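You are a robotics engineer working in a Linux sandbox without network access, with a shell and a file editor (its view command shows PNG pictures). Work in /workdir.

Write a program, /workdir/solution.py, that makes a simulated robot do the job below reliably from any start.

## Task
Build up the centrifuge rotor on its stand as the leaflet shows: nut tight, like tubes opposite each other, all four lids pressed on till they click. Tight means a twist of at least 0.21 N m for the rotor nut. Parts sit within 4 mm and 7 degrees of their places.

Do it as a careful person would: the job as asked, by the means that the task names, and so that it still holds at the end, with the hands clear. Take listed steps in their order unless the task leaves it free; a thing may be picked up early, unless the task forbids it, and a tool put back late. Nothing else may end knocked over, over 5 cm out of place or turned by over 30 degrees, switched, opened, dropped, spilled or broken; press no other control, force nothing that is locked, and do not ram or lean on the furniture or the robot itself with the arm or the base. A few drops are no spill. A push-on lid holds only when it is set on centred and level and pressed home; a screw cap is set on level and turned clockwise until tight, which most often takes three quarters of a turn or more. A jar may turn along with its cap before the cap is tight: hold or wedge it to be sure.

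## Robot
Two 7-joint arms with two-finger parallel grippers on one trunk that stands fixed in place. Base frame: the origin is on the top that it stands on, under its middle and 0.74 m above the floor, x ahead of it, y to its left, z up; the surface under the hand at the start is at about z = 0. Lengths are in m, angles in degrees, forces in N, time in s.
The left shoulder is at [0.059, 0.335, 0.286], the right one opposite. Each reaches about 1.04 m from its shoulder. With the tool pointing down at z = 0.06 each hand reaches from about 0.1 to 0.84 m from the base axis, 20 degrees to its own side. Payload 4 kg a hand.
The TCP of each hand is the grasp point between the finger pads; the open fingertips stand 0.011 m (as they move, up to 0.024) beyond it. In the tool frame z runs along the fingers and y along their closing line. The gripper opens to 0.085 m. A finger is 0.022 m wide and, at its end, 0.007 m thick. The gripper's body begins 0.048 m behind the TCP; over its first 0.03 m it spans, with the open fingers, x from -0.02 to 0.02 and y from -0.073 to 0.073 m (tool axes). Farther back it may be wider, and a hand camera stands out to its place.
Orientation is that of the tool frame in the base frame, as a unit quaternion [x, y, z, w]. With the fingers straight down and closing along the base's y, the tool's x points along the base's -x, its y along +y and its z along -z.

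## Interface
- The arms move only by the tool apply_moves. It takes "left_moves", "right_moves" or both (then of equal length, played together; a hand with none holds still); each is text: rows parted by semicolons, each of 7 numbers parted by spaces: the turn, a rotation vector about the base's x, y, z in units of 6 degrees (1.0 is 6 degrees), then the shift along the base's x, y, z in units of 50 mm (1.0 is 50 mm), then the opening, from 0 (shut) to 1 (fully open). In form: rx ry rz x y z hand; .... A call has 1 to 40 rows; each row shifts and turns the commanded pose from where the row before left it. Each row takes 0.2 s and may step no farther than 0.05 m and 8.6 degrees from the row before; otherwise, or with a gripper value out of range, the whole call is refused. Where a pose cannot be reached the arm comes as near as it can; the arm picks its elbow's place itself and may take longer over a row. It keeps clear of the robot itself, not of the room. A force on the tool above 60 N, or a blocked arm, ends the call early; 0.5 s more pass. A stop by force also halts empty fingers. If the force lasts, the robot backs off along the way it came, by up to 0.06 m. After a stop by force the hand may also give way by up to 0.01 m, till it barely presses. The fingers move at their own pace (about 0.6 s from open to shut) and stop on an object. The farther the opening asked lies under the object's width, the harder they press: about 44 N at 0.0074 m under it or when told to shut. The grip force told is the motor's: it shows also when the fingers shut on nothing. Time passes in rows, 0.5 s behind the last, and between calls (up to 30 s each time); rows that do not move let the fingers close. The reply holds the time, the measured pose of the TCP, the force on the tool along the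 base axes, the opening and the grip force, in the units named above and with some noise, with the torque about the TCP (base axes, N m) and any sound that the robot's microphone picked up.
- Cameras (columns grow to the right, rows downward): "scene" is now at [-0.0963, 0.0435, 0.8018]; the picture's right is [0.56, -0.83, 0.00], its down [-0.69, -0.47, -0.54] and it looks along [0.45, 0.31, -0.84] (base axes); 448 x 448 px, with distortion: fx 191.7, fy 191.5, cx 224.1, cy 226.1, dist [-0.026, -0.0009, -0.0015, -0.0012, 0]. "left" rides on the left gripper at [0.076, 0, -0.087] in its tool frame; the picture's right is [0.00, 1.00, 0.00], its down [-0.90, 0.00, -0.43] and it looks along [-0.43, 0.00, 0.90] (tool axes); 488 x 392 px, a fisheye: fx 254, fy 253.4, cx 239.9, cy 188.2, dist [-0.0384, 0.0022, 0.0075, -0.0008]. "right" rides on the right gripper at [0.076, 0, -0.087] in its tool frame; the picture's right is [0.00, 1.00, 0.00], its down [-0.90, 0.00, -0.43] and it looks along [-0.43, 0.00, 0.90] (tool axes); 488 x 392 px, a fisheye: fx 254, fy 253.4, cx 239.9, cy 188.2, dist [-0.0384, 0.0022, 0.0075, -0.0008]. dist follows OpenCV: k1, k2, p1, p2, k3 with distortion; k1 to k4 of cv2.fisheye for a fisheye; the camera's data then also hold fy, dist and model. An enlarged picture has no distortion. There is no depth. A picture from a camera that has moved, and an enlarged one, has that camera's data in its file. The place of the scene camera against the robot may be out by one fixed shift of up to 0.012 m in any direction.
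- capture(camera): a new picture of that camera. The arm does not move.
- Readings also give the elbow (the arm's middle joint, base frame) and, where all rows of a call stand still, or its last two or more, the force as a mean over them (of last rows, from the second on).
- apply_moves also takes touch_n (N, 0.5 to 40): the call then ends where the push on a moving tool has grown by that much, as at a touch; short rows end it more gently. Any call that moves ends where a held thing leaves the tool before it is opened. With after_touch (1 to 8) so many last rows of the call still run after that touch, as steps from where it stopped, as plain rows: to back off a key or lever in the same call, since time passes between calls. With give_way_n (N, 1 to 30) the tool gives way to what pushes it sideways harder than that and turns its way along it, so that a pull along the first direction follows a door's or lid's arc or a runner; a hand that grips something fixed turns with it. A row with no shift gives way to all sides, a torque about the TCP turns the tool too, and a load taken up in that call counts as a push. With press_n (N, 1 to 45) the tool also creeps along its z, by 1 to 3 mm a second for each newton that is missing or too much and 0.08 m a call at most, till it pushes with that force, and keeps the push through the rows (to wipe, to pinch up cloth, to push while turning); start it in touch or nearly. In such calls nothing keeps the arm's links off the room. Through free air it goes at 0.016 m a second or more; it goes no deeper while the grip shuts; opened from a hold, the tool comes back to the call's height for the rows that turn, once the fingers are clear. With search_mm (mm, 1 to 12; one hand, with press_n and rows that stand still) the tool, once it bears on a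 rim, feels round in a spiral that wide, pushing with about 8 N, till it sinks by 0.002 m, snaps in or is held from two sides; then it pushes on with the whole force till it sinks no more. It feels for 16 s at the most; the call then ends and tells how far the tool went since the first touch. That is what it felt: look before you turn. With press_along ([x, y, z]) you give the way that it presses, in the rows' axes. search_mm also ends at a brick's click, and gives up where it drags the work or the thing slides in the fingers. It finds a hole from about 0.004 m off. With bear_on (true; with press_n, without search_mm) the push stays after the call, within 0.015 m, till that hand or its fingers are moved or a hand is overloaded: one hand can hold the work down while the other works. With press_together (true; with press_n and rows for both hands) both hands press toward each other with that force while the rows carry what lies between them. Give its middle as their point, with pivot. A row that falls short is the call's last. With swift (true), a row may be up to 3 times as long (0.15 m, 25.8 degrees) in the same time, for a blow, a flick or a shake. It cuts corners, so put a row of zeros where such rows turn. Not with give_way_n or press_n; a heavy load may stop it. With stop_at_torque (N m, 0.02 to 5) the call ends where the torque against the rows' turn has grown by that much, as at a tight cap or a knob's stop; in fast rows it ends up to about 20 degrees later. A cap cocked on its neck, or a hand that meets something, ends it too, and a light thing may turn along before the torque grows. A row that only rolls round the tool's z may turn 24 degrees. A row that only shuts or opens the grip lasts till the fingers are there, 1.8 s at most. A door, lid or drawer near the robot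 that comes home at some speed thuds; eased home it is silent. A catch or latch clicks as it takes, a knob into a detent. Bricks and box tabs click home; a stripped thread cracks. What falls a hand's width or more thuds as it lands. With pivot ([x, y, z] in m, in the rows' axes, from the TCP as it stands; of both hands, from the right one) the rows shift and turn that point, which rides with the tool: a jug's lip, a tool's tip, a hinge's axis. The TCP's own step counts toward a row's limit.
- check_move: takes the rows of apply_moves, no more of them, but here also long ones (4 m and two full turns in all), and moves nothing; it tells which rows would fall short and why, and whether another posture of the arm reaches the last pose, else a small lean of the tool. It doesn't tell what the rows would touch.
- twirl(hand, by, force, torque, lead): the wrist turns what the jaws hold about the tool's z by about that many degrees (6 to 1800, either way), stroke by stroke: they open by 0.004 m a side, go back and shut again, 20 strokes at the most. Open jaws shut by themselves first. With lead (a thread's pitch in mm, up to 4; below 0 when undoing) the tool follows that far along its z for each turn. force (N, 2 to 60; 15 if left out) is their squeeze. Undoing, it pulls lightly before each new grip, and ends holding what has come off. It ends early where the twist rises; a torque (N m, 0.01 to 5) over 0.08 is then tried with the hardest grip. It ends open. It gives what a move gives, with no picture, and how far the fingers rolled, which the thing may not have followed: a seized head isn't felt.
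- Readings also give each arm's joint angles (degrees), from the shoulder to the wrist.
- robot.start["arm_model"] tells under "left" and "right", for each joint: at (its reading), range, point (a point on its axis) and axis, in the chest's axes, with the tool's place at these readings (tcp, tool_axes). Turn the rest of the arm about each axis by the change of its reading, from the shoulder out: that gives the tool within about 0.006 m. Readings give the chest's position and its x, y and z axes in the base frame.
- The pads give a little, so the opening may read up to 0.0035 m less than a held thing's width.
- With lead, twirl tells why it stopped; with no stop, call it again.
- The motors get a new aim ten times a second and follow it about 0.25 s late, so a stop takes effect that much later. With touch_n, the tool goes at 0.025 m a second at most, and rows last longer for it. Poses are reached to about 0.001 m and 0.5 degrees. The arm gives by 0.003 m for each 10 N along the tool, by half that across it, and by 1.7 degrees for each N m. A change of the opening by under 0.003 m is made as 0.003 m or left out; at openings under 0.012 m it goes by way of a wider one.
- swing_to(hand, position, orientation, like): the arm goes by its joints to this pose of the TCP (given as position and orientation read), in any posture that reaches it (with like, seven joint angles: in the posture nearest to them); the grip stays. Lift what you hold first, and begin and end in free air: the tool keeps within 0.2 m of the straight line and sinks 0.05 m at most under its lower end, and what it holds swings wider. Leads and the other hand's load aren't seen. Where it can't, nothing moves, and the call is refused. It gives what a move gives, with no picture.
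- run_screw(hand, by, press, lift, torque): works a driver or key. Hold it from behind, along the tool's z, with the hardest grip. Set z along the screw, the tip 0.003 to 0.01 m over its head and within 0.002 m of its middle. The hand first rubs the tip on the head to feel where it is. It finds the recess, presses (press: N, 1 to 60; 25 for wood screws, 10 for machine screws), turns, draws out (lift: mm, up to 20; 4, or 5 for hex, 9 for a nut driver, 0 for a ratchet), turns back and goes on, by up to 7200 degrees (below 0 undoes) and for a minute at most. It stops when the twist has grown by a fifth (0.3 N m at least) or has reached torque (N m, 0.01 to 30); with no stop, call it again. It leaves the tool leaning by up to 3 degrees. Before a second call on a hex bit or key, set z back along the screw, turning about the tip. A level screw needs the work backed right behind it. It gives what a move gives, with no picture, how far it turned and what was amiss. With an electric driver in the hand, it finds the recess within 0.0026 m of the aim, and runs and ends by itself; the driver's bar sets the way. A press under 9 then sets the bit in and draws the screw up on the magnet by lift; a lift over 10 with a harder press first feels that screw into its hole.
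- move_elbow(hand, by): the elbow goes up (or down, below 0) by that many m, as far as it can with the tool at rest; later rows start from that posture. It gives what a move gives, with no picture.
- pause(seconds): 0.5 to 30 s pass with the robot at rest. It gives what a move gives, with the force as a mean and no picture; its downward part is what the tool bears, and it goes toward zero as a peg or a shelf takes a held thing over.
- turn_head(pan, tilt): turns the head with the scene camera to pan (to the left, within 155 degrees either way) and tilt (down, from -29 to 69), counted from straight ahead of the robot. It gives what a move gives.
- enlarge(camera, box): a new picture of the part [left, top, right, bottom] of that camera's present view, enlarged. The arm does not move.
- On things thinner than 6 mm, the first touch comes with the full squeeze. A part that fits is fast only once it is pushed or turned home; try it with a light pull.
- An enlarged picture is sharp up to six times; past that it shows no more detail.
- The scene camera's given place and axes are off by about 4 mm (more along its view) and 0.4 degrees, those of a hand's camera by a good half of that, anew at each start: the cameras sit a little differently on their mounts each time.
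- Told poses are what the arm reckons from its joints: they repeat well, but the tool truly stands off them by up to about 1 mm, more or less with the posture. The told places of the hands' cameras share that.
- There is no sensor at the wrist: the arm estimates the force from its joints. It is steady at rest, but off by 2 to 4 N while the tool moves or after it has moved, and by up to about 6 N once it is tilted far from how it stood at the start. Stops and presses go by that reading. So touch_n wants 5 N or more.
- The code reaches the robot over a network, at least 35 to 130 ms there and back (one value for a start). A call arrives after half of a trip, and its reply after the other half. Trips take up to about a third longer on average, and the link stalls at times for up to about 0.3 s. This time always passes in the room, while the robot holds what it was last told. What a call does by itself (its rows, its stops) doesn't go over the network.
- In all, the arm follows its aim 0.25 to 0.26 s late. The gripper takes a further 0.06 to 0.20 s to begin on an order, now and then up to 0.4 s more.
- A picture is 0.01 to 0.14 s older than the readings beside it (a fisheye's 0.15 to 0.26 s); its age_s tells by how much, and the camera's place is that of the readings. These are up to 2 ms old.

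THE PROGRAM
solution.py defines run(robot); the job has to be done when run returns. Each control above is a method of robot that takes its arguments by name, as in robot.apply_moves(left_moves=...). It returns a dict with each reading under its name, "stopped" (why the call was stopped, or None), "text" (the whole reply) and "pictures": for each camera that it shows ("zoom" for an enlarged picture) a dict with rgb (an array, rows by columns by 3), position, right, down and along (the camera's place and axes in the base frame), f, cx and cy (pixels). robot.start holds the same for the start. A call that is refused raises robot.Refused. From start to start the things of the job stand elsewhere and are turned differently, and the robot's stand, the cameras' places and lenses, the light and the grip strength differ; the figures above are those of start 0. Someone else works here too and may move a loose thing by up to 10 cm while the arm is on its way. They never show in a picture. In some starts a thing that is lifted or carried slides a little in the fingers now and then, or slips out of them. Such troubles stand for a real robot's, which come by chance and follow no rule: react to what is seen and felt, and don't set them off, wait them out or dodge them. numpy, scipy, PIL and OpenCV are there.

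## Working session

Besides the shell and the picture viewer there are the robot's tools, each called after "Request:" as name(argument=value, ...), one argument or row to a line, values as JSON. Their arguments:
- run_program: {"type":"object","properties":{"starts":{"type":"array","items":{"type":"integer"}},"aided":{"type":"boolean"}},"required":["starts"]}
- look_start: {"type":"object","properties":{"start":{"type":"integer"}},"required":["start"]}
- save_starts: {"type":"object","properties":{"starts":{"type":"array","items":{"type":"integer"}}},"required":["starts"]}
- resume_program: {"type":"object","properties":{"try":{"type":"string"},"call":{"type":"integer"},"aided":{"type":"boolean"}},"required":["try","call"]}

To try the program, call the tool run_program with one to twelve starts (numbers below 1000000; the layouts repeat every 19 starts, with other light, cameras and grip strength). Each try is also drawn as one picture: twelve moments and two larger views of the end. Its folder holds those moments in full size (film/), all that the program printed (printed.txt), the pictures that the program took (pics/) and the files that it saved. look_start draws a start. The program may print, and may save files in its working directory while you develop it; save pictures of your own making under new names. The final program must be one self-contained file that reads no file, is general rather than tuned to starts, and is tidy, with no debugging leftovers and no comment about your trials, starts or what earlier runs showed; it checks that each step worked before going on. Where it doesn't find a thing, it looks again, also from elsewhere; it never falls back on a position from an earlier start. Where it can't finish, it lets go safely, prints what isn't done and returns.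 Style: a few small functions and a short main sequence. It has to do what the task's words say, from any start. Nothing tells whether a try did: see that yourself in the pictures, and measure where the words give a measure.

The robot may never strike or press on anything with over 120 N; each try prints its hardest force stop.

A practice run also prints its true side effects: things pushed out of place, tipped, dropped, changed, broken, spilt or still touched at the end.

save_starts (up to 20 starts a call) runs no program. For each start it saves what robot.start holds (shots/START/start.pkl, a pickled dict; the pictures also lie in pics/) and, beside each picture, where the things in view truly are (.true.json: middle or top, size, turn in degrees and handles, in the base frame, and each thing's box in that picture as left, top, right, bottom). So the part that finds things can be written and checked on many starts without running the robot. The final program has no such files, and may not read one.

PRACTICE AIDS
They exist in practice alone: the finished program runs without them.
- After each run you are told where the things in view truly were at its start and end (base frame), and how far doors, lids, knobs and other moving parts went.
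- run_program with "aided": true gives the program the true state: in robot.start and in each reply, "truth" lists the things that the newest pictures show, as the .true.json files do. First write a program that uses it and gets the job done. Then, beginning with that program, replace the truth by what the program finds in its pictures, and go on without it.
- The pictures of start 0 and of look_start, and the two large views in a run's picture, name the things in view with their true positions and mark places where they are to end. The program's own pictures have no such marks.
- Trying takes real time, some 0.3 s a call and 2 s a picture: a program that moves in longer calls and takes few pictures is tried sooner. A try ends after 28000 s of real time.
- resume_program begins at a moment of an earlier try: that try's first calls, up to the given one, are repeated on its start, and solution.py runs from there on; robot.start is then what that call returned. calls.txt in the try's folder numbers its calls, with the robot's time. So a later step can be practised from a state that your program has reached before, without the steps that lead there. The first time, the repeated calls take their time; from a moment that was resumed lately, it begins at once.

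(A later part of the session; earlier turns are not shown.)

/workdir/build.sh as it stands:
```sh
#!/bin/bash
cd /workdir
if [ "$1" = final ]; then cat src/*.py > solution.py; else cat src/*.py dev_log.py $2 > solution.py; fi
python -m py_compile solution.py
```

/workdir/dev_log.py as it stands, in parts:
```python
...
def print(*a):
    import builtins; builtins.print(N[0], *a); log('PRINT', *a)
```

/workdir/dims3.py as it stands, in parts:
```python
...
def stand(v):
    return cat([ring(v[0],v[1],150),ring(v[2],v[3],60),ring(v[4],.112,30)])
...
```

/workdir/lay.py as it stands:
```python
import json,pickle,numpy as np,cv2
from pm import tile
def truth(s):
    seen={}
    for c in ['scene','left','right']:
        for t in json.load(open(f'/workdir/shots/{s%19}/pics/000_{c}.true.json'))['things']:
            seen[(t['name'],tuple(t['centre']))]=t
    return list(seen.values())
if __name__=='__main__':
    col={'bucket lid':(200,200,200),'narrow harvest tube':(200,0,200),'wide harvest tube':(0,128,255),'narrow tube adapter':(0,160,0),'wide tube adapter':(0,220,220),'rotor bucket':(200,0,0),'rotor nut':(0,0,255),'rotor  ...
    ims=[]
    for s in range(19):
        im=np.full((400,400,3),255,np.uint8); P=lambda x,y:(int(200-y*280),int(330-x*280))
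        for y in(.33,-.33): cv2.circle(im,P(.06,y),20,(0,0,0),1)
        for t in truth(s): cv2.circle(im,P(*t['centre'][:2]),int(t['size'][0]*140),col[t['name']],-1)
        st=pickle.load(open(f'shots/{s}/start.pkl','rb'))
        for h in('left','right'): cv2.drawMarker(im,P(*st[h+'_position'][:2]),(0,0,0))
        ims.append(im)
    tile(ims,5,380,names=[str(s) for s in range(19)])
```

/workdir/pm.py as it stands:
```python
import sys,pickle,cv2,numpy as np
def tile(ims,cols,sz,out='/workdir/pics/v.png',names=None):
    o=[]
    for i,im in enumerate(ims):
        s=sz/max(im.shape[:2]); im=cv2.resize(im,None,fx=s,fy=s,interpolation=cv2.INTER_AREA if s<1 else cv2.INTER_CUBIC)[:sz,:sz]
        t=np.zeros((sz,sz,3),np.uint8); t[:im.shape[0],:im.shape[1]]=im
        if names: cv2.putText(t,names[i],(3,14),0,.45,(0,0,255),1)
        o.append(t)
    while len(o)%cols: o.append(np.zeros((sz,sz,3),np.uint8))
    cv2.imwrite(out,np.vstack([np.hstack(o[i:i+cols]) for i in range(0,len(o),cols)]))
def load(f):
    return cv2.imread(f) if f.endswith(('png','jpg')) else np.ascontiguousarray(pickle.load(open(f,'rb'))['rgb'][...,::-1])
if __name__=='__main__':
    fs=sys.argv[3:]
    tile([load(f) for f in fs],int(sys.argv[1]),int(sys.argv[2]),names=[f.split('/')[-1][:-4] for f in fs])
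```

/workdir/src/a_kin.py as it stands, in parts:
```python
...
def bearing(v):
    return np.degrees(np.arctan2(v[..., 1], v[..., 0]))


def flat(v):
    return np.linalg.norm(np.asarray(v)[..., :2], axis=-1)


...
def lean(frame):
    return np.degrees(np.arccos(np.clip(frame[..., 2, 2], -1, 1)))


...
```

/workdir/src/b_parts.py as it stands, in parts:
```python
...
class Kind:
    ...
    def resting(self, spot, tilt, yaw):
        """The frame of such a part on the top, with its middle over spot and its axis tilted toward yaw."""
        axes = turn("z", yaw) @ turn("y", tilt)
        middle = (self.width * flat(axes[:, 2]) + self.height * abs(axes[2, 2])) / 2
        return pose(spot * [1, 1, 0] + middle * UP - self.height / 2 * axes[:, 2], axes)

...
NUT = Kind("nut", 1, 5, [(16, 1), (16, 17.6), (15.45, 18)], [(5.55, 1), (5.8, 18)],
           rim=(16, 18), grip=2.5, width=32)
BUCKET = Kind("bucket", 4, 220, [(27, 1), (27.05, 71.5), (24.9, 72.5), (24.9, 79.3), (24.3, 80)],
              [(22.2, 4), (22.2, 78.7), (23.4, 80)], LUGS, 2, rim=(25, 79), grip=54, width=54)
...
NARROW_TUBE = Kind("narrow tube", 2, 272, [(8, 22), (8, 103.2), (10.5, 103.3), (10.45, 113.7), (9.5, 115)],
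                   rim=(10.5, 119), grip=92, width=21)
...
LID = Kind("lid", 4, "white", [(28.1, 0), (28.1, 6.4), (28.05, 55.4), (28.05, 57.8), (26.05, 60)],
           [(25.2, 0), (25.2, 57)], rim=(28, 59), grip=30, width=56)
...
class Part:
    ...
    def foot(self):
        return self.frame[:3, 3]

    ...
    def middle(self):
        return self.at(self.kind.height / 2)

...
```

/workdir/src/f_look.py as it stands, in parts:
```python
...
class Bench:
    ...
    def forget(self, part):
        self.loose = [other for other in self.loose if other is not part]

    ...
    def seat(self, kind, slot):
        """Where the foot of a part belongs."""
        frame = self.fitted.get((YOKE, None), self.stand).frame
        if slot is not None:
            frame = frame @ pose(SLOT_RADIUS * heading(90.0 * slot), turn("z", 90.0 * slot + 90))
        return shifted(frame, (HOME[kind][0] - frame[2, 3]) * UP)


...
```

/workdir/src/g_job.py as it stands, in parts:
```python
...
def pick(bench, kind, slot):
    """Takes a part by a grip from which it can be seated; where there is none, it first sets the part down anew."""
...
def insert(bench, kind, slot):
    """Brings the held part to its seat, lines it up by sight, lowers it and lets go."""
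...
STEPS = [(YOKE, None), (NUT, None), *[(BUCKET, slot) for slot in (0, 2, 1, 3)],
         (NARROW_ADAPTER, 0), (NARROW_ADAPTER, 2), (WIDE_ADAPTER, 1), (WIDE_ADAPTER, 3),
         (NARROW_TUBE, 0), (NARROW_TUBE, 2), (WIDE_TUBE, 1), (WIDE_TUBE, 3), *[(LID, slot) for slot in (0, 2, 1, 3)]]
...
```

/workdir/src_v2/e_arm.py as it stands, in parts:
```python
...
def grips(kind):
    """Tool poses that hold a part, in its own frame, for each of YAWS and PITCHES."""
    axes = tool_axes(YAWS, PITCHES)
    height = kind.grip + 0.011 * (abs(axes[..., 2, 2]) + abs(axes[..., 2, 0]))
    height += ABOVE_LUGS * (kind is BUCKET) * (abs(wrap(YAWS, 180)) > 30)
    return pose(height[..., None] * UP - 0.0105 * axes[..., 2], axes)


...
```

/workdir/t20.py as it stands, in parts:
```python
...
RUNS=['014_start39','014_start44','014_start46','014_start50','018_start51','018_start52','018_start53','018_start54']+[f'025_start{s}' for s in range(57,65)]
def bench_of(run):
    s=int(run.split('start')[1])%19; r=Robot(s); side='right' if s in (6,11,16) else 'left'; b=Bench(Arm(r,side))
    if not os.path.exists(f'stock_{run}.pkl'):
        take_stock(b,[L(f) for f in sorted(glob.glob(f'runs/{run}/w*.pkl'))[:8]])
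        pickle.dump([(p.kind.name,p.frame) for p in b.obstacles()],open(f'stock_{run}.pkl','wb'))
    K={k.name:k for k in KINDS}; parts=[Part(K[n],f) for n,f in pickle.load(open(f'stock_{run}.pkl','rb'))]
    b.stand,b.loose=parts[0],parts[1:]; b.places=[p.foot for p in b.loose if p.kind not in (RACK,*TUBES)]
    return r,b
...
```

```bash
cd /workdir && cat src/g_job.py
```

```text
# ---------------------------------------------------------------- taking parts


def seat_costs(bench, kind, slot, goals):
    paths = seat_paths(bench.seat(kind, slot), goals)
    return paths, *path_costs(bench.arm.side, paths, kind.width + JAW_PLAY, bench.obstacles(*bench.beneath(slot)))


def seating_grips(bench, kind, slot):
    """The grips from which the part can be seated, and how hard that is from each."""
    grips = top_grips(kind)
    costs = seat_costs(bench, kind, slot, bench.seat(kind, slot) @ grips.reshape(-1, 4, 4))[2]
    fold = 2 if kind is BUCKET else len(YAWS)
    costs = np.tile(costs.reshape(fold, -1).min(0), fold).reshape(YAWS.shape)
    askew = abs(wrap(YAWS, 180))
    costs += (kind is BUCKET) * np.where(askew > 30, 12, (askew / 20) ** 2) + (np.minimum(PITCHES, 0) / 8) ** 2
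    return grips[costs < np.inf], costs[costs < np.inf]


def moving_grips(kind):
    """Grips anywhere along the part; those cost more from which it can only be laid down, not stood up."""
    axes = tool_axes(*np.meshgrid(YAWS[:, 0], np.arange(-135.0, 136, 7.5))).reshape(-1, 3, 3)
    shares = (0.2, 0.4) if kind is BUCKET else (0.2, 0.45, 0.65, 0.88)
    grips = np.concatenate([pose(share * kind.height * UP - PAD * axes[..., 2], axes) for share in shares])
    centres, radii = hand_spheres(kind.width)
    body = centres[:, 2] < -0.06
    grips = grips[gaps(place(grips, centres[body]), radii[body], [Part(kind, np.eye(4))]) > 0]
    stands = (lean(grips) > 110) & (grips[:, 2, 0] > -0.3) & (grips[:, 2, 3] > 0.3 * kind.height)
    return grips, np.where(stands, 0, 10) + 2 * (grips[:, 2, 3] / kind.height - 0.6) ** 2


def retry_costs(bench, tools):
    """Extra costs for tool poses like those with which this step has failed."""
    costs = np.zeros(len(tools))
    for failed in bench.failed:
        alike = np.interp((tools[:, :3, :3] * failed[:3, :3]).sum((1, 2)), [2.8, 3], [0, 8])
        costs += alike * (flat(tools[:, :3, 3] - failed[:3, 3]) < 0.015)
    return costs


def grasp_options(part, grips, costs):
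    """Tool poses that take the part as it rests with the fingertips off the top, and their costs."""
    grasps = part.frame @ grips
    tips = grasps[:, 2, 3] + (PAD + 0.011) * grasps[:, 2, 2] - 0.011 * abs(grasps[:, 2, 0])
    costs = costs + ((180 - lean(grasps)) / 25) ** 2 + (grasps[:, 2, 1] / 0.2) ** 2
    usable = (lean(grasps) > 105) & (abs(grasps[:, 2, 1]) < 0.5) & (tips > -0.008)
    return shifted(grasps, np.maximum(0.002 - tips, 0)[:, None] * UP)[usable], costs[usable]


def neighbours(bench, part):
    """The things to keep the hand off when taking the part: all but those that it sits in."""
    axis = np.linspace(part.foot, part.at(part.kind.height), 5)[None]
    holders = bench.obstacles(*[other for other in bench.loose if other.kind is not RACK])
    holders = [other for other in holders if lean(part.frame) < 30 and gaps(axis, 0, [other])[0] <= 0]
    return bench.obstacles(part, *holders)


def plan_pick(bench, parts, grips):
    """The easiest of the parts, the path to its grasp and the joints that start it; None where there is no way."""
    plans = []
    for part in parts:
        grasps, costs = grasp_options(part, *grips)
        if len(grasps):
            paths = pick_paths(grasps)
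            joints, tight = path_costs(bench.arm.side, paths, part.kind.width + JAW_PLAY, neighbours(bench, part))
            costs = costs + tight + retry_costs(bench, grasps)
            plans.append((costs.min(), part, paths[costs.argmin()], joints[costs.argmin()]))
    cost, *plan = min(plans, key=lambda plan: plan[0], default=[np.inf])
    return plan if cost < np.inf else None


def holding(arm):
    """Whether something keeps the fingers from shutting as far as they were told."""
    return arm.read("width") > arm.opening + 0.003


def check_surroundings(bench, part):
    """Makes sure that nothing new stands round the part or on its way to the stand."""
    middle, reach = (part.foot + bench.stand.foot) / 2, flat(part.foot - bench.stand.foot) / 2 + 0.1
    for seen in detect([bench.arm.capture()], KINDS[2:], middle, reach):
        known = any(flat(seen.foot - other.middle) < other.kind.radius + 0.015 for other in bench.obstacles())
        if seen.score > 0.4 and not known and flat(seen.foot - bench.stand.foot) > STAND.radius + 0.04:
            raise Trouble(f"a {seen.kind.name} has been moved")


def look_at(bench, part):
    twist = 12 * bool(part.kind.fold or not part.upright)
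    seen = measure(bench, part, [8, 8, 4 * (part.kind in TUBES and part.upright), 0, 0, twist])
    if not seen:
        bench.forget(part)
        raise Trouble(f"the {part.kind.name} is not where it was")
    part.frame = seen.frame


def reach_for(bench, part, path):
    """From over the part, looks at it and lowers the open fingers round it."""
    arm, kind, before = bench.arm, part.kind, part.frame
    look_at(bench, part)
    stands = abs(part.frame[2, 2]) > 0.97
    change = pose(part.foot - before[:3, 3]) if stands else part.frame @ np.linalg.inv(before)
    grasp, top = change @ path[2], place(part.frame, kind.hull())[:, 2].max()
    arm.opening = kind.width + JAW_PLAY
    arm.go(raised(grasp, top + 0.034))
    arm.move(grasp, touch_n=8)
    arm.arrive(grasp)
    if not measure(bench, part, [3, 3, 3, 0, 0, 0]):
        raise Trouble(f"the {kind.name} is not between the fingers")


def carry(bench, *goals, joints=None):
    """Moves with the held part, by a swing where joints are given."""
    arm, kind = bench.arm, bench.taken.kind
    arm.move(*goals) if joints is None else arm.swing(*goals, joints)
    if not holding(arm):
        raise Trouble(f"the {kind.name} has slipped out")
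    arm.arrive(goals[-1])


def is_clear(bench, tools):
    """Whether the hand and its part keep off all things at these tool poses."""
    centres, radii = hand_spheres(bench.taken.kind.width)
    hull = place(bench.held, bench.taken.kind.hull())
    return gaps(place(tools, np.r_[centres, hull]), np.r_[radii, 0 * hull[:, 0]], bench.obstacles()).min() > 0.016


def lift_out(bench):
    """Carries the taken part up to the stand, no higher than the things on the way ask for, and lifts it there."""
    tool, part = bench.arm.tool, bench.taken
    ahead = (bench.stand.foot - part.middle) * [1, 1, 0]
    ahead = unit(ahead) * max(flat(ahead) - STAND.radius - part.kind.radius - 0.03, 0)
    way, top = between(tool, shifted(tool, ahead), 30), max(OVER_ROTOR - part.foot[2], 0.06)
    lift = next((lift for lift in np.arange(0.025, top, 0.015) if is_clear(bench, shifted(way, lift * UP))), top)
    carry(bench, *shifted(way[[0, -1]], lift * UP), shifted(way[-1], top * UP))


def approach(bench, part, path, joints):
    bench.trying = path[2]
    withdraw(bench.arm)
    bench.arm.swing(path[0], joints)
    bench.arm.go(path[1])
    return part, path


def take(bench, parts, grips):
    """Grips the easiest of the parts and lifts it out; False where none can be gripped."""
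    arm, plan = bench.arm, plan_pick(bench, parts, grips)
    if plan and plan[0].kind is BUCKET and plan[0].upright:
        look_at(bench, approach(bench, *plan)[0])
        plan = plan_pick(bench, plan[:1], grips)
    if not plan:
        return False
    part, path = approach(bench, *plan)
    if len(bench.failed) < 2:
        check_surroundings(bench, part)
    reach_for(bench, part, path)
    arm.grip(part.kind.width - 0.012 if part.kind.width > 0.03 else 0)
    if not holding(arm) or arm.read("width") > part.kind.width + 0.004:
        arm.grip(part.kind.width + JAW_PLAY)
        raise Trouble(f"the {part.kind.name} is not gripped as it should be")
    bench.taken, bench.held = part, np.linalg.inv(arm.tool) @ part.frame
    bench.held[1, 3] = 0
    bench.forget(part)
    lift_out(bench)
    return True


def let_go(bench, opening):
    bench.arm.grip(opening)
    bench.taken = None
    withdraw(bench.arm)


def set_down(bench):
    """Stands the held part on a place that has come free, or lays it there where it or the grip asks for that."""
    arm, kind, others, spots = bench.arm, bench.taken.kind, bench.obstacles(), np.array(bench.places)
    crowding = 60 * np.maximum(0.12 - gaps(spots[:, None], 0, others), 0)
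    crowding += (np.maximum(abs(flat(spots - SHOULDER[arm.side]) - 0.48) - 0.15, 0) / 0.1) ** 2
    level = pose(np.zeros(3), turn("z", 90 - bearing(bench.held[1, :3])))
    tilts = {YOKE: [0.0], NARROW_TUBE: [90.0, -90.0]}.get(kind, [0.0, 90.0, -90.0])
    ways = [(index, tilt, yaw) for index in crowding.argsort()[:3] for tilt in tilts for yaw in YAWS[:, 0]]
    frames = np.array([kind.resting(spots[index], tilt, yaw) @ level for index, tilt, yaw in ways])
    paths, opening = pick_paths(frames @ np.linalg.inv(bench.held)), min(kind.width + 2 * JAW_PLAY, OPEN)
    joints, costs = path_costs(arm.side, paths, opening, others)
    costs += [crowding[index] + abs(tilt) / 8 for index, tilt, _ in ways] + retry_costs(bench, paths[:, 2])
    costs[gaps(place(frames, kind.hull()), 0, others) < 0.002] = np.inf
    best = costs.argmin()
    if costs[best] == np.inf:
        raise Trouble(f"the {kind.name} cannot be set down as it is held")
    bench.trying = paths[best, 2]
    withdraw(arm)
    carry(bench, paths[best, 0], joints=joints[best])
    carry(bench, paths[best, 1])
    arm.move(shifted(paths[best, 2], -0.004 * UP), touch_n=8)
    bench.loose.append(Part(kind, frames[best]))
    let_go(bench, opening)


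def pick(bench, kind, slot):
    """Takes a part by a grip from which it can be seated; where there is none, it first sets the part down anew."""
    seating = seating_grips(bench, kind, slot)
    for _ in range(4):
        parts = [part for part in bench.loose if part.kind is kind]
        parts = [part for part in parts if flat(part.middle - bench.stand.foot) < STAND.radius] or parts
        if take(bench, [part for part in parts if part.upright or kind is not BUCKET], seating):
            return
        if not take(bench, parts, moving_grips(kind)):
            break
        measure_held(bench)
        set_down(bench)
    raise Trouble(f"no {kind.name} can be taken")


# ---------------------------------------------------------------- seating parts


def measure_held(bench):
    """Finds how the part lies in the fingers now."""
    arm, kind = bench.arm, bench.taken.kind
    frame = arm.tool @ bench.held
    axis, jaws = frame[:3, 2], arm.tool[:3, 1]
    pivot = pose(arm.tool[:3, 3] + PAD * arm.tool[:3, 2], np.c_[np.cross(jaws, axis), jaws, axis])
    pictures, twist = [arm.close_up(kind, frame, 0.02)], 4 * (kind is YOKE)
    near = fit(pictures, kind, frame, [2, 0.6, 4, 0, 0, twist], pivot)
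    far = fit(pictures, kind, frame, [12, 0.6, 20, 0, 20, twist], pivot)
    seen = far if far.score > near.score + 0.03 else near
    if seen.score < FAINT_FIT:
        raise Trouble(f"the {kind.name} does not show in the fingers")
    bench.held = np.linalg.inv(arm.tool) @ seen.frame


def measure_seat(bench, kind, slot):
    """Looks at what takes the part and gives the pose of the part's foot in it."""
    if kind is YOKE:
        base, slack = bench.stand, [8, 8, 0, 0, 0, 0]
    elif kind in (NUT, BUCKET):
        base, slack = bench.fitted[YOKE, None], [6, 6, 0, 0, 0, 10]
    else:
        base, slack = bench.fitted[TUBES.get(kind, BUCKET), slot], [5, 5, 0, 0, 0, 0]
    seen = measure(bench, base, slack)
    if not seen:
        pictures = [bench.arm.capture()]
        follow_stand(bench, detect(pictures, [STAND], bench.stand.foot, 0.12), pictures)
        raise Trouble(f"the {base.kind.name} is not where it was")
    base.frame = seen.frame
    seat = bench.seat(kind, slot)
    return seat if kind in (YOKE, NUT, BUCKET) else shifted(seat, (base.foot - seat[:3, 3]) * [1, 1, 0])


def bring(bench, path, joints):
    """Carries the part to where its seat shows: straight where the arm can and the way is clear, else by a swing."""
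    arm, way = bench.arm, between(bench.arm.tool, path[1], 12)
    along, cost = postures(arm.side, np.r_[way, path[2:]][None])
    now = arm.read("joint angles")
    easy = cost[0] < 5 and along[0, 0, 5] * now[5] > 0 and abs(along[0, 0, 6] - now[6]) < 90
    if not easy or not is_clear(bench, way) or len(bench.failed) > 2:
        withdraw(arm)
        carry(bench, path[0], joints=joints)
    carry(bench, path[1])


def lower(bench, foot_at):
    """Lowers the held part till it bears, and feels for the way in where that is too soon."""
    arm, kind = bench.arm, bench.taken.kind
    home, entry = HOME[kind]
    lowest = home + (0.013 if kind in TUBES.values() else -0.004)

    def is_in():
        if not holding(arm):
            raise Trouble(f"the {kind.name} has slipped out")
        return (arm.tool @ bench.held)[2, 3] < max(lowest, home) + (0.004 if kind is NUT else 0.009)

    if not arm.move(foot_at(entry + 0.004), touch_n=10):
        arm.move(foot_at(lowest), touch_n=10)
    if not is_in():
        arm.rows(np.zeros((3, 6)), press_n=10, search_mm=4, press_along=[0, 0, -1])
    if not is_in():
        raise Trouble(f"the {kind.name} did not go in")


def insert(bench, kind, slot):
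    """Brings the held part to its seat, lines it up by sight, lowers it and lets go."""
    arm, (home, entry) = bench.arm, HOME[kind]
    turns = pose(np.zeros(3), turn("z", np.arange(0.0, 360, 180 if kind is BUCKET else 10)))
    paths, joints, costs = seat_costs(bench, kind, slot, bench.seat(kind, slot) @ turns @ np.linalg.inv(bench.held))
    costs += (abs(joints - arm.read("joint angles")).max(1) / 180) ** 2 + retry_costs(bench, paths[:, -1])
    best = costs.argmin()
    if costs[best] == np.inf:
        raise Trouble(f"the {kind.name} cannot be seated as it is held")
    bench.trying = paths[best, -1]
    bring(bench, paths[best], joints[best])
    seat = measure_seat(bench, kind, slot) @ turns[best]
    bench.aim = Part(kind, seat)

    def foot_at(height):
        return shifted(seat, (height - home) * UP) @ np.linalg.inv(bench.held)

    measure_held(bench)
    carry(bench, foot_at(OVER_ROTOR))
    arm.move(foot_at(entry + 0.012), touch_n=10)
    measure_held(bench)
    lower(bench, foot_at)
    let_go(bench, kind.width + JAW_PLAY)


def hover_upright(bench, part):
    """Brings the open hand, fingers straight down, over a part on the rotor; gives the path down to its foot."""
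    arm = bench.arm
    paths = pick_paths(pose(part.at(0.0245), tool_axes(YAWS[:, 0], 0 * YAWS[:, 0])))
    joints, costs = path_costs(arm.side, paths, part.kind.width + JAW_PLAY, [])
    best = (costs + (abs(joints - arm.read("joint angles")).max(1) / 60) ** 2).argmin()
    withdraw(arm)
    arm.swing(paths[best, 0], joints[best])
    arm.opening = OPEN
    return paths[best]


def inspect(bench, seat):
    """The part as it sits in or on its seat, seen from two sides, or None."""
    arm, kind, pictures = bench.arm, seat.kind, []
    over = raised(hover_upright(bench, seat)[2], 0.22)
    for side in (-0.045, 0.045):
        arm.go(over @ pose([-0.03, side, 0]))
        pictures.append(close_up(bench, seat, 0.018))
    twist, top = 8 * bool(kind.fold), shifted(seat.frame, kind.height * UP)
    seen = fit(pictures, kind, seat.frame, [4, 4, 5, 0, 0, twist])
    if seen.score < CLEAR_FIT + 0.1 or not at_home(seen, seat):
        rise = 0.01 * UP
        askew = fit(pictures, kind, shifted(seat.frame, rise), [10, 10, 20, 12, 12, twist], shifted(top, rise))
        seen = max(seen, askew, key=lambda part: part.score - 0.03 * (part is askew))
    return seen if seen.score > CLEAR_FIT and has_colour(pictures[0], bench.grey, seen) else None


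def lined_up(seen, seat):
    off = seen.at(seen.kind.height) - seat.at(seat.kind.height)
    turned = abs(wrap(bearing(seen.frame[:3, 0]) - bearing(seat.frame[:3, 0]), 180)) * (seen.kind is BUCKET)
    return flat(off) < 0.0045 and lean(seen.frame) < 6 and turned < 6


def at_home(seen, seat):
    return lined_up(seen, seat) and abs(seen.middle[2] - seat.middle[2]) < 0.0035


# ---------------------------------------------------------------- making parts fast

NUT_TIGHT, NUT_TORQUE, NUT_PITCH = 0.095, 0.35, 1.5


def tighten(bench, nut):
    arm, path = bench.arm, hover_upright(bench, nut)
    arm.go(path[1])
    reach_for(bench, nut, path)
    for _ in range(6):
        reply = arm.call("twirl", hand=arm.side, by=720, force=20, torque=NUT_TORQUE, lead=NUT_PITCH)
        if "torque asked" in reply["text"]:
            return
    raise Trouble("the nut does not come tight")


def press_home(arm, part, force):
    """Presses on the top or the rim of a seated part, harder step by step, till it clicks or up to force."""
    top, clicks = pose(part.at(part.kind.height + 0.024), arm.tool[:3, :3]), arm.clicks
    arm.grip(part.kind.mouth)
    arm.go(shifted(top, 0.015 * UP))
    at_rest = arm.read("wrist_force")[2]
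    arm.move(shifted(top, -0.015 * UP), touch_n=6)
    pushed = np.zeros(3)
    while arm.clicks == clicks and arm.read("wrist_force")[2] - at_rest < force and pushed[2] > -0.06:
        step = (top - arm.tool)[:3, 3] * [1, 1, 0] - 0.003 * UP
        arm.move(shifted(arm.tool, step))
        pushed += step
    arm.move(shifted(arm.tool, -pushed))
    arm.move(shifted(arm.tool, 0.03 * UP))


def make_fast(bench, seen, slot, clicks):
    """Tightens the nut or presses home what needs it, and books the part once it shows in its place."""
    arm, kind, seat = bench.arm, seen.kind, bench.aim
    if kind is NUT:
        tighten(bench, seen)
        seat.frame = shifted(seat.frame, (NUT_TIGHT - seat.foot[2]) * UP)
        seen = inspect(bench, seat)
    elif lined_up(seen, seat) and (not at_home(seen, seat) or (kind is LID and arm.clicks == clicks)):
        press_home(arm, seen, 50 if kind is LID else 20)
        seen = inspect(bench, seat)
    if not seen or not at_home(seen, seat):
        raise Trouble(f"the {kind.name} is not home")
    if kind is LID and arm.clicks == clicks:
        raise Trouble("the lid did not click")
    level = turn("z", bearing(seen.frame[:3, 0]))
    bench.fitted[kind, slot] = Part(kind, pose(np.r_[seen.foot[:2], seat.foot[2]], level))
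    withdraw(arm)


# ---------------------------------------------------------------- the job

STEPS = [(YOKE, None), (NUT, None), *[(BUCKET, slot) for slot in (0, 2, 1, 3)],
         (NARROW_ADAPTER, 0), (NARROW_ADAPTER, 2), (WIDE_ADAPTER, 1), (WIDE_ADAPTER, 3),
         (NARROW_TUBE, 0), (NARROW_TUBE, 2), (WIDE_TUBE, 1), (WIDE_TUBE, 3), *[(LID, slot) for slot in (0, 2, 1, 3)]]


def recover(bench):
    """Gets the hand clear after a trouble and finds out how things are; gives the part if it is in its seat."""
    if not holding(bench.arm):
        bench.taken = None
    withdraw(bench.arm)
    if bench.taken and len(bench.failed) % 3 == 0:
        set_down(bench)
    if bench.taken:
        return None
    seen = bench.aim and inspect(bench, bench.aim)
    if not seen:
        withdraw(bench.arm)
        survey(bench)
    return seen


def fit_part(bench, kind, slot):
    """Takes a part, seats it and makes it fast; where a step goes wrong, it looks again and goes on from there."""
    clicks, bench.aim, bench.failed = bench.arm.clicks, None, []
    for attempt in range(10):
        try:
            seen = recover(bench) if attempt else None
            if seen and attempt % 3 == 2 and not (kind is LID and bench.arm.clicks > clicks):
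                take(bench, [seen], seating_grips(bench, kind, slot))
            elif not seen and not bench.taken:
                pick(bench, kind, slot)
            if bench.taken:
                insert(bench, kind, slot)
                seen = inspect(bench, bench.aim)
            if not seen:
                raise Trouble(f"the {kind.name} is not in its seat")
            make_fast(bench, seen, slot, clicks)
            return True
        except Trouble as trouble:
            print(f"Looking again: {trouble}")
            bench.failed.append(bench.trying)
    return False


def give_up(bench, steps):
    """Sets down what the hand still holds, and tells what is left undone."""
    try:
        if bench and bench.taken and holding(bench.arm):
            set_down(bench)
        elif bench:
            withdraw(bench.arm)
    except Trouble as trouble:
        print(f"Stopping: {trouble}")
    print("Not fitted:", ", ".join(kind.name for kind, _ in steps))


def run(robot):
    arms = [Arm(robot, side) for side in ("left", "right")][::1 if robot.start["head pan, tilt"][0] > 0 else -1]
    bench = find_bench(*arms) or find_bench(*arms[::-1])
    for done, step in enumerate(STEPS):
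        if not bench or not fit_part(bench, *step):
            return give_up(bench, STEPS[done:])
    print("The rotor is built up.")
```

```bash
cd /workdir && cat dev_log.py && cat t21.py && cat mock.py && cat x_drop.py && ./build.sh dev
```

```text
import pickle, time, os
LOG = open('log.txt', 'w'); N = [0]; T0 = time.time()
def log(*a): LOG.write(' '.join(map(str, a)) + '\n'); LOG.flush()
def f1(v, s=1): return '[' + ' '.join(f'{x*s:.1f}' for x in np.ravel(v)) + ']'
_call, _fit, _stock, _plan, _cal = Arm.call, fit, take_stock, plan_pick, calibrate
LAST = {}; QUIET = [False]
def call(self, control, **kw):
    N[0] += 1
    try: r = _call(self, control, **kw)
    except Trouble as e: log(N[0], 'REFUSED', e); raise
    LAST['arm'] = self
    if control not in ('capture', 'enlarge', 'pause'):
        extra = [l for l in r['text'].split('\n') if l and not l.startswith(('t:', 'left', 'right', 'chest', 'head'))]
        o = {k: v for k, v in kw.items() if k in ('touch_n', 'by', 'press_n', 'search_mm')}
        log(N[0], control[:5], o or '', f"t={r['t']}/{time.time()-T0:.0f} p={f1(self.read('position'),1e3)} F={f1(self.read('wrist_force'))} w={self.read('width')*1e3:.1f}", ('q=' + str(self.read('joint angles').round().astype(int).tolist())) if control == 'swing_to' else '', extra or '')
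    elif control != 'pause':
        p = r['pictures'].get('zoom' if control == 'enlarge' else self.side)
        p['n'] = N[0]; p['tool'] = self.tool; p['corr'] = self.correction; p['truth'] = r.get('truth')
        if control == 'capture': pickle.dump(p, open(f'w{N[0]:04d}.pkl', 'wb'))
    return r
Arm.call = call
def fit(pictures, kind, frame, slack, pivot=None):
    r = _fit(pictures, kind, frame, slack, pivot); p = pictures[-1]; n = p.data.get('n', 0)
    if QUIET[0]: return r
    pv = frame if pivot is None else pivot
    e = np.linalg.inv(pv) @ r.frame @ np.linalg.inv(frame) @ pv
    tr = [t for t in p.data.get('truth') or [] if kind.name.split()[-1] in t['name'].split()[-1] and np.linalg.norm(np.subtract(t['centre'], r.at(kind.height / 2))) < .03]
    ts = f" truth-fit {f1(np.subtract(tr[0]['centre'], r.at(kind.height / 2)), 1e3)} tilt {tr[0]['tilt']}" if tr else ''
    log(f"   {n} fit {kind.name} {'2v ' if len(pictures) > 1 else 'held ' if pivot is not None else ''}score {r.score:.2f} foot {f1(r.foot,1e3)} d={f1(e[:3,3],1e3)}{f1(Rotation.from_matrix(e[:3,:3]).as_rotvec(degrees=True))}{ts}")
    d = dict(p.data, kind=kind.name, frame=frame, slack=slack, pivot=pivot, result=r.frame, score=r.score)
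    d['rgb'] = cv2.imencode('.jpg', p.rgb, [1, 97])[1]
    if len(pictures) > 1: d['other'] = dict(pictures[0].data, rgb=cv2.imencode('.jpg', pictures[0].rgb, [1, 97])[1])
    if not os.path.exists(f'f{n:04d}.pkl'): pickle.dump(d, open(f'f{n:04d}.pkl', 'wb'))
    return r
def take_stock(bench, pictures):
    _stock(bench, pictures)
    log('STOCK', [(p.kind.name, f1(p.foot[:2], 1e3), round(float(p.score), 2)) for p in [bench.stand] + bench.loose if p], 'missing', [k.name for k in bench.missing()])
def plan_pick(bench, parts, grips):
    r = _plan(bench, parts, grips)
    if not r: log('PLAN none', [(p.kind.name, f1(p.middle, 1e3), round(lean(p.frame))) for p in parts]); return r
    g = r[1][-1]
    log(f'PLAN {r[0].kind.name} {"direct" if len(grips[0]) < 690 else "move"} h={(np.linalg.inv(r[0].frame) @ g)[2,3]*1e3:.0f} at {f1(r[0].middle,1e3)} tilt {lean(r[0].frame):.0f} yaw {bearing(g[:3,0]):.0f} pitch {np.degrees(np.arcsin(g[2,0])):.0f} roll {np.degrees(np.arcsin(g[2,1])):.0f}')
    return r
_ex, _cu, PICS = examine, close_up, []
def close_up(*a):
    PICS.append(_cu(*a)); del PICS[:-4]; return PICS[-1]
def examine(bench, spot):
    log('EXAMINE', f1(spot, 1e3), [k.name for k in bench.missing()]); PICS.clear(); QUIET[0] = True; t = time.time()
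    try: r = _ex(bench, spot)
    finally: QUIET[0] = False
    pickle.dump((spot, [p.data for p in PICS], bench.arm.wide.data, [k.name for k in bench.missing()], [(p.kind.name, p.frame) for p in bench.obstacles()]), open(f'e{N[0]:04d}.pkl', 'wb'))
    log('  ->', r and (r.kind.name, f1(r.middle, 1e3), 'tilt', round(lean(r.frame)), 'yaw', round(bearing(r.frame[:3, 2])), round(float(r.score), 2)), round(time.time() - t))
    return r
def calibrate(arm, part):
    r = _cal(arm, part); c = arm.correction
    log('CAL', r, f1(c[:3, 3], 1e3), np.round(Rotation.from_matrix(c[:3, :3]).as_rotvec(degrees=True), 2))
    return r

def print(*a):
    import builtins; builtins.print(N[0], *a); log('PRINT', *a)
from t20 import *
import copy,collections
rng=np.random.default_rng(int(sys.argv[1])); T=collections.Counter(); t0=time.time()
_take=dev.take; TAKES=[]
def take(b,parts,grips):
    r=_take(b,parts,grips)
    if r: TAKES.append(round(float(np.degrees(np.arccos(-(np.linalg.inv(b.held))[2,2])))))
    return r
dev.take=take
def fall(b,part,tilt):
    k=part.kind; obs=b.obstacles(part); sgn=np.sign(SHOULDER[b.arm.side][1])
    def gap(f):
        pts=np.concatenate([circle(k.width/2,h,16)[0] for h in np.linspace(0,k.height,7)])
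        return gaps(place(f,pts)[None],0,obs+ROBOT)[0]
    for _ in range(200):
        u=rng.random(); spot=part.foot*(1-u)+b.stand.foot*u+np.r_[rng.normal(0,.06,2),0]; yaw=rng.uniform(0,360)
        if gap(k.resting(spot,tilt,yaw))<=0: continue
        d=heading(yaw+90)*.002
        for _ in range(int(rng.choice([0,30,80]))):
            if gap(k.resting(spot+d,tilt,yaw))<=0: break
            spot=spot+d
        if abs(spot[1]-b.stand.foot[1]-sgn*.09)<.22 and 0.05<spot[0]<1.0: return k.resting(spot,tilt,yaw),gap(k.resting(spot,tilt,yaw))
while time.time()-t0<480:
    run=rng.choice(RUNS[:4]+RUNS[8:]); r,b=bench_of(run); n=rng.integers(1,18)
    for kind,slot in STEPS[:n]:
        p=min([p for p in b.loose if p.kind is kind],key=lambda p:flat(p.foot-b.stand.foot)); b.forget(p); b.fitted[kind,slot]=Part(kind,b.seat(kind,slot))
    kind,slot=STEPS[n]; p=min([p for p in b.loose if p.kind is kind],key=lambda p:flat(p.foot-b.stand.foot))
    tilt=180. if kind not in TUBES and rng.random()<.15 else 90.
    p.frame,g=fall(b,p,tilt)
    # the fallen one is taken last
    while sum(q.kind is kind for q in b.loose)>1:
        b.forget(next(q for q in b.loose if q.kind is kind and q is not p)); b.fitted[kind,slot]=Part(kind,b.seat(kind,slot)); n+=1; kind,slot=STEPS[n]
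    TAKES.clear(); t=time.time(); f0=p.frame.copy(); snap=[(q.kind.name,q.frame.copy()) for q in b.obstacles()]
    r._set(b.arm.side,pose(b.stand.foot+.31*UP,tool_axes(0.,0.)),inverse(b.arm.side,pose(b.stand.foot+.31*UP,tool_axes(0.,0.)),0,1)); b.arm.reply=r.st
    try: pick(b,kind,slot); insert(b,kind,slot); res='ok'
    except Trouble as e:
        res=str(e); near=min(b.obstacles(p),key=lambda o:gaps(place(f0,kind.hull())[None],0,[o])[0])
        print(run,kind.name,tilt,f1(Part(kind,f0).middle[:2],1e3),'yaw',round(float(bearing(f0[:3,2]))),'gap %.3f'%g,near.kind.name,'r=%.3f'%flat(Part(kind,f0).middle-b.stand.foot),TAKES,res)
    T[kind.name,tilt,res=='ok',len(TAKES)]+=1
for k in sorted(T): print(k,T[k])
from dev import *
import dev
class Robot:
    class Refused(Exception): pass
    def __init__(s, layout):
        s.start=pickle.load(open(f'shots/{layout}/start.pkl','rb')); s.st={k:v for k,v in s.start.items()}; s.calls=[]; s.width=None
    def _set(s,side,T,q=None):
        s.st[side+'_position']=T[:3,3].tolist(); s.st[side+'_orientation']=Rotation.from_matrix(T[:3,:3]).as_quat().tolist()
        if q is None:
            old=np.array(s.st[side+'_joint angles']); c=[inverse(side,T,sw,fl) for sw in (0,-20,20) for fl in (1,-1)]
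            q=min(c,key=lambda q:abs(q-old).sum())
        s.st[side+'_joint angles']=list(q); s.st['stopped']=None; s.st['text']=''; return s.st
    def swing_to(s,hand,position,orientation,like):
        s.calls.append(('swing',position)); return s._set(hand,pose(position,Rotation.from_quat(orientation).as_matrix()),like)
    def apply_moves(s,**k):
        side='left' if 'left_moves' in k else 'right'; rows=np.array([r.split() for r in k[side+'_moves'].split(';')],float); assert len(rows)<=40
        for r in rows:
            T=pose(s.st[side+'_position'],Rotation.from_quat(s.st[side+'_orientation']).as_matrix())
            s._set(side,pose(T[:3,3]+r[3:6]*.05,Rotation.from_rotvec(r[:3]*6,degrees=True).as_matrix()@T[:3,:3]))
        s.st[side+'_width']=0.02
        s.calls.append(('move',len(rows),s.st[side+'_position'])); return s.st
dev.holding=lambda arm: True
dev.measure=lambda bench,part,slack: part
dev.measure_held=lambda bench: None
dev.check_surroundings=lambda *a: None
def make(layout):
    r=Robot(layout); side='right' if layout in (6,11,16) else 'left'; b=Bench(Arm(r,side)); parts=true_parts(layout)
    b.stand=next(p for p in parts if p.kind is STAND); b.loose=[p for p in parts if p.kind is not STAND]
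    nt=[p for p in b.loose if p.kind is NARROW_TUBE]
    b.places=[p.foot for p in b.loose if p.kind not in TUBES]
    return r,b
def book(b,kind,slot):
    b.fitted[kind,slot]=Part(kind,b.aim.frame); 
dev.LIFTS=[];dev.LEG=[]
_carry=dev.carry
def carry(bench,*goals,joints=None):
    if len(goals)==3: dev.LIFTS.append((goals[0]-bench.arm.tool)[2,3]); dev.LEG.append(flat((goals[1]-goals[0])[:3,3]))
    _carry(bench,*goals,joints=joints)
dev.carry=carry

def run(robot):
    arms = [Arm(robot, side) for side in ("left", "right")][::1 if robot.start["head pan, tilt"][0] > 0 else -1]
    bench = find_bench(*arms); arm = bench.arm
    rng = np.random.default_rng(int(abs(bench.stand.foot[0]) * 1e5))
    for kind in (NUT, BUCKET, NARROW_ADAPTER, WIDE_ADAPTER, LID, LID, NARROW_TUBE, WIDE_TUBE):
        try:
            parts = [p for p in bench.loose if p.kind is kind]
            part, path, joints = plan_pick(bench, kind, 0 if kind is not NUT else None, parts, 0)
            arm.swing(path[0], joints); arm.go(path[1]); path = reach_for(bench, part, path)
            arm.grip(kind.width - .012); bench.loose.remove(part)
            h = rng.uniform(.05, .22); arm.move(shifted(path[2], h * UP)); log('DROP', kind.name, round(h, 3), f1(part.foot, 1e3))
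            arm.grip(kind.width + .02)
        except Trouble as e: print(e)
        withdraw(arm)
    arm.call('pause', seconds=5)
    arm.grip(OPEN); outward = np.sign(SHOULDER[arm.side][1])
    spots = [(x, y) for y, order in ((-0.18, 1), (0.12, -1)) for x in (0.14, 0.36, 0.58, 0.8)[::order]]
    log('SURVEY')
    for yaw, offset in ((0, 0), (70, 0.08)):
        for x, y in spots:
            arm.swing(view_pose(arm.side, SHOULDER[arm.side] * [1, 1, 0] + [x + offset, y * outward, 0], yaw))
            arm.call("pause", seconds=0.5); arm.capture()
```

```bash
cd /workdir && cat t20.py && cat dev.py && cat > t22.py <<'EOF'
from t20 import *
# free-space lying parts: what happens
r,b=bench_of(RUNS[0])
_take,_sd=dev.take,dev.set_down
def take(b,parts,grips):
    r=_take(b,parts,grips)
    if r:
        g=np.linalg.inv(b.held); print('  take n=%d pitch %.0f camz %.2f h %.0f'%(len(grips[0]),180-lean(g),g[2,0],g[2,3]*1e3),end='')
    return r
def sd(b):
    _sd(b); p=b.loose[-1]; print(' -> tilt %.0f yaw %.0f at %s'%(lean(p.frame),bearing(p.frame[:3,2]),np.round(p.middle[:2],2)),end='')
dev.take,dev.set_down=take,sd
for kind in (NUT,BUCKET,NARROW_TUBE,LID):
  for yaw in (0.,90.,180.,270.):
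    r,b=bench_of(RUNS[0]); n=[k for k,s in STEPS].index(kind)
    for k,slot in STEPS[:n]:
        p=min([p for p in b.loose if p.kind is k],key=lambda p:flat(p.foot-b.stand.foot)); b.forget(p); b.fitted[k,slot]=Part(k,b.seat(k,slot))
    b.loose=[Part(kind,kind.resting(np.array([.62,.45,0]) if b.stand.foot[0]<.45 else np.array([.3,.45,0]),90.,yaw))]
    print(kind.name,yaw,end='')
    try: pick(b,kind,STEPS[n][1]); insert(b,kind,STEPS[n][1]); print(' ok')
    except Trouble as e: print(' ',e)
print(b.stand.foot,b.arm.side)
EOF
timeout 500 python -u t22.py
```

```text
from mock import *
import os
RUNS=['014_start39','014_start44','014_start46','014_start50','018_start51','018_start52','018_start53','018_start54']+[f'025_start{s}' for s in range(57,65)]
def bench_of(run):
    s=int(run.split('start')[1])%19; r=Robot(s); side='right' if s in (6,11,16) else 'left'; b=Bench(Arm(r,side))
    if not os.path.exists(f'stock_{run}.pkl'):
        take_stock(b,[L(f) for f in sorted(glob.glob(f'runs/{run}/w*.pkl'))[:8]])
        pickle.dump([(p.kind.name,p.frame) for p in b.obstacles()],open(f'stock_{run}.pkl','wb'))
    K={k.name:k for k in KINDS}; parts=[Part(K[n],f) for n,f in pickle.load(open(f'stock_{run}.pkl','rb'))]
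    b.stand,b.loose=parts[0],parts[1:]; b.places=[p.foot for p in b.loose if p.kind not in (RACK,*TUBES)]
    return r,b
dev.inspect=lambda bench,seat: seat
if __name__=='__main__':
  for run in [RUNS[int(a)] for a in sys.argv[1:]]:
    r,b=bench_of(run); print(run)
    for kind,slot in STEPS:
        t=time.time(); n=len(r.calls); pick(b,kind,slot); part=b.taken; c=r.calls[n:]; T=b.arm.tool; n=len(r.calls)
        lift=c[-1]; insert(b,kind,slot); sw=[x[0] for x in r.calls[n:]]
        b.fitted[kind,slot]=Part(kind,b.aim.frame)
        print(f'  {kind.name:15s} {slot} from {f1(part.foot[:2],1e3)} pitch {np.degrees(np.arcsin(T[2,0])):.0f} swings {sum(x[0]=="swing" for x in c)} lift {dev.LIFTS[-1]:.3f} leg {dev.LEG[-1]:.2f} rows {lift[1]} {"SWING" if "swing" in sw else "straight"} {time.time()-t:.1f}s')
import glob,pickle,time,sys
exec(''.join(open(f).read() for f in sorted(glob.glob('/workdir/src/*.py'))))
from pm import tile
from lay import truth
def L(f,c=np.eye(4)): return Picture(pickle.load(open(f,'rb')),c)
NAMES={'bucket lid':LID,'narrow harvest tube':NARROW_TUBE,'wide harvest tube':WIDE_TUBE,'narrow tube adapter':NARROW_ADAPTER,'wide tube adapter':WIDE_ADAPTER,'rotor bucket':BUCKET,'rotor nut':NUT,'rotor stand':STAND,'rotor yoke':YOKE}
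def true_parts(s): return [Part(NAMES[t['name']],pose([*t['centre'][:2],t['foot_top_z'][0]],turn('z',t['yaw']+(90. if 'rotor bucket'==t['name'] else 0.)))) for t in truth(s)]
def overlay(pic,pts,s=1,gamma=1):
    im=cv2.resize((255*(pic.rgb[...,::-1]/255)**gamma).astype(np.uint8),None,fx=s,fy=s,interpolation=cv2.INTER_CUBIC)
    for u in (pic.project(pts)+.5)*s-.5:
        if abs(u).max()<5000: cv2.circle(im,(int(round(u[0])),int(round(u[1]))),1 if s>1 else 0,(0,0,255),-1)
    return im
def R(f):
    d=pickle.load(open(f,'rb')); d['rgb']=cv2.imdecode(d['rgb'],1); p=Picture(d,d['corr']); p.kind=next(k for k in KINDS if k.name==d['kind']); return p
def f1(v, s=1): return '[' + ' '.join(f'{x*s:.1f}' for x in np.ravel(v)) + ']'
def show(p,frame,s=1,kind=None): return overlay(p,place(frame,(kind or p.kind).edges(frame,p.eye)[0]),s)
nut 0.0  take n=684 pitch 70 camz 0.94 h 20 ok
nut 90.0  take n=684 pitch 70 camz 0.94 h 20 ok
nut 180.0  take n=5328 pitch 105 camz -0.97 h 9 -> tilt 90 yaw 110 at [0.58 0.51]  take n=684 pitch 70 camz 0.94 h 20 ok
nut 270.0  take n=684 pitch 45 camz 0.71 h 25 ok
bucket 0.0  take n=2268 pitch 67 camz 0.92 h 36 -> tilt 0 yaw 0 at [0.67 0.52]  take n=434 pitch 15 camz 0.26 h 78 ok
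bucket 90.0  take n=2268 pitch 68 camz 0.92 h 36 -> tilt 0 yaw 0 at [0.67 0.52]  take n=434 pitch 15 camz 0.26 h 78 ok
bucket 180.0  take n=2268 pitch 98 camz -0.99 h 31 -> tilt 90 yaw -90 at [0.58 0.51]  take n=2268 pitch 67 camz 0.92 h 36 -> tilt 0 yaw 0 at [0.67 0.52]  take n=434 pitch 15 camz 0.26 h 78 ok
bucket 270.0  take n=2268 pitch 68 camz 0.92 h 36 -> tilt 0 yaw 0 at [0.67 0.52]  take n=434 pitch 15 camz 0.26 h 78 ok
narrow tube 0.0  take n=684 pitch 70 camz 0.94 h 110 ok
narrow tube 90.0  take n=684 pitch 70 camz 0.94 h 110 ok
narrow tube 180.0  take n=4968 pitch 105 camz -0.97 h 49 -> tilt 90 yaw 110 at [0.58 0.51]  take n=684 pitch 70 camz 0.94 h 110 ok
narrow tube 270.0  take n=684 pitch 70 camz 0.94 h 110 ok
lid 0.0  take n=684 pitch 65 camz 0.91 h 49 ok
lid 90.0  take n=684 pitch 65 camz 0.91 h 49 ok
lid 180.0  take n=5328 pitch 105 camz -0.97 h 36 -> tilt 90 yaw 110 at [0.58 0.51]  take n=684 pitch 65 camz 0.91 h 49 ok
lid 270.0  take n=684 pitch 65 camz 0.91 h 49 ok
[0.5425 0.2665 0.    ] left
```

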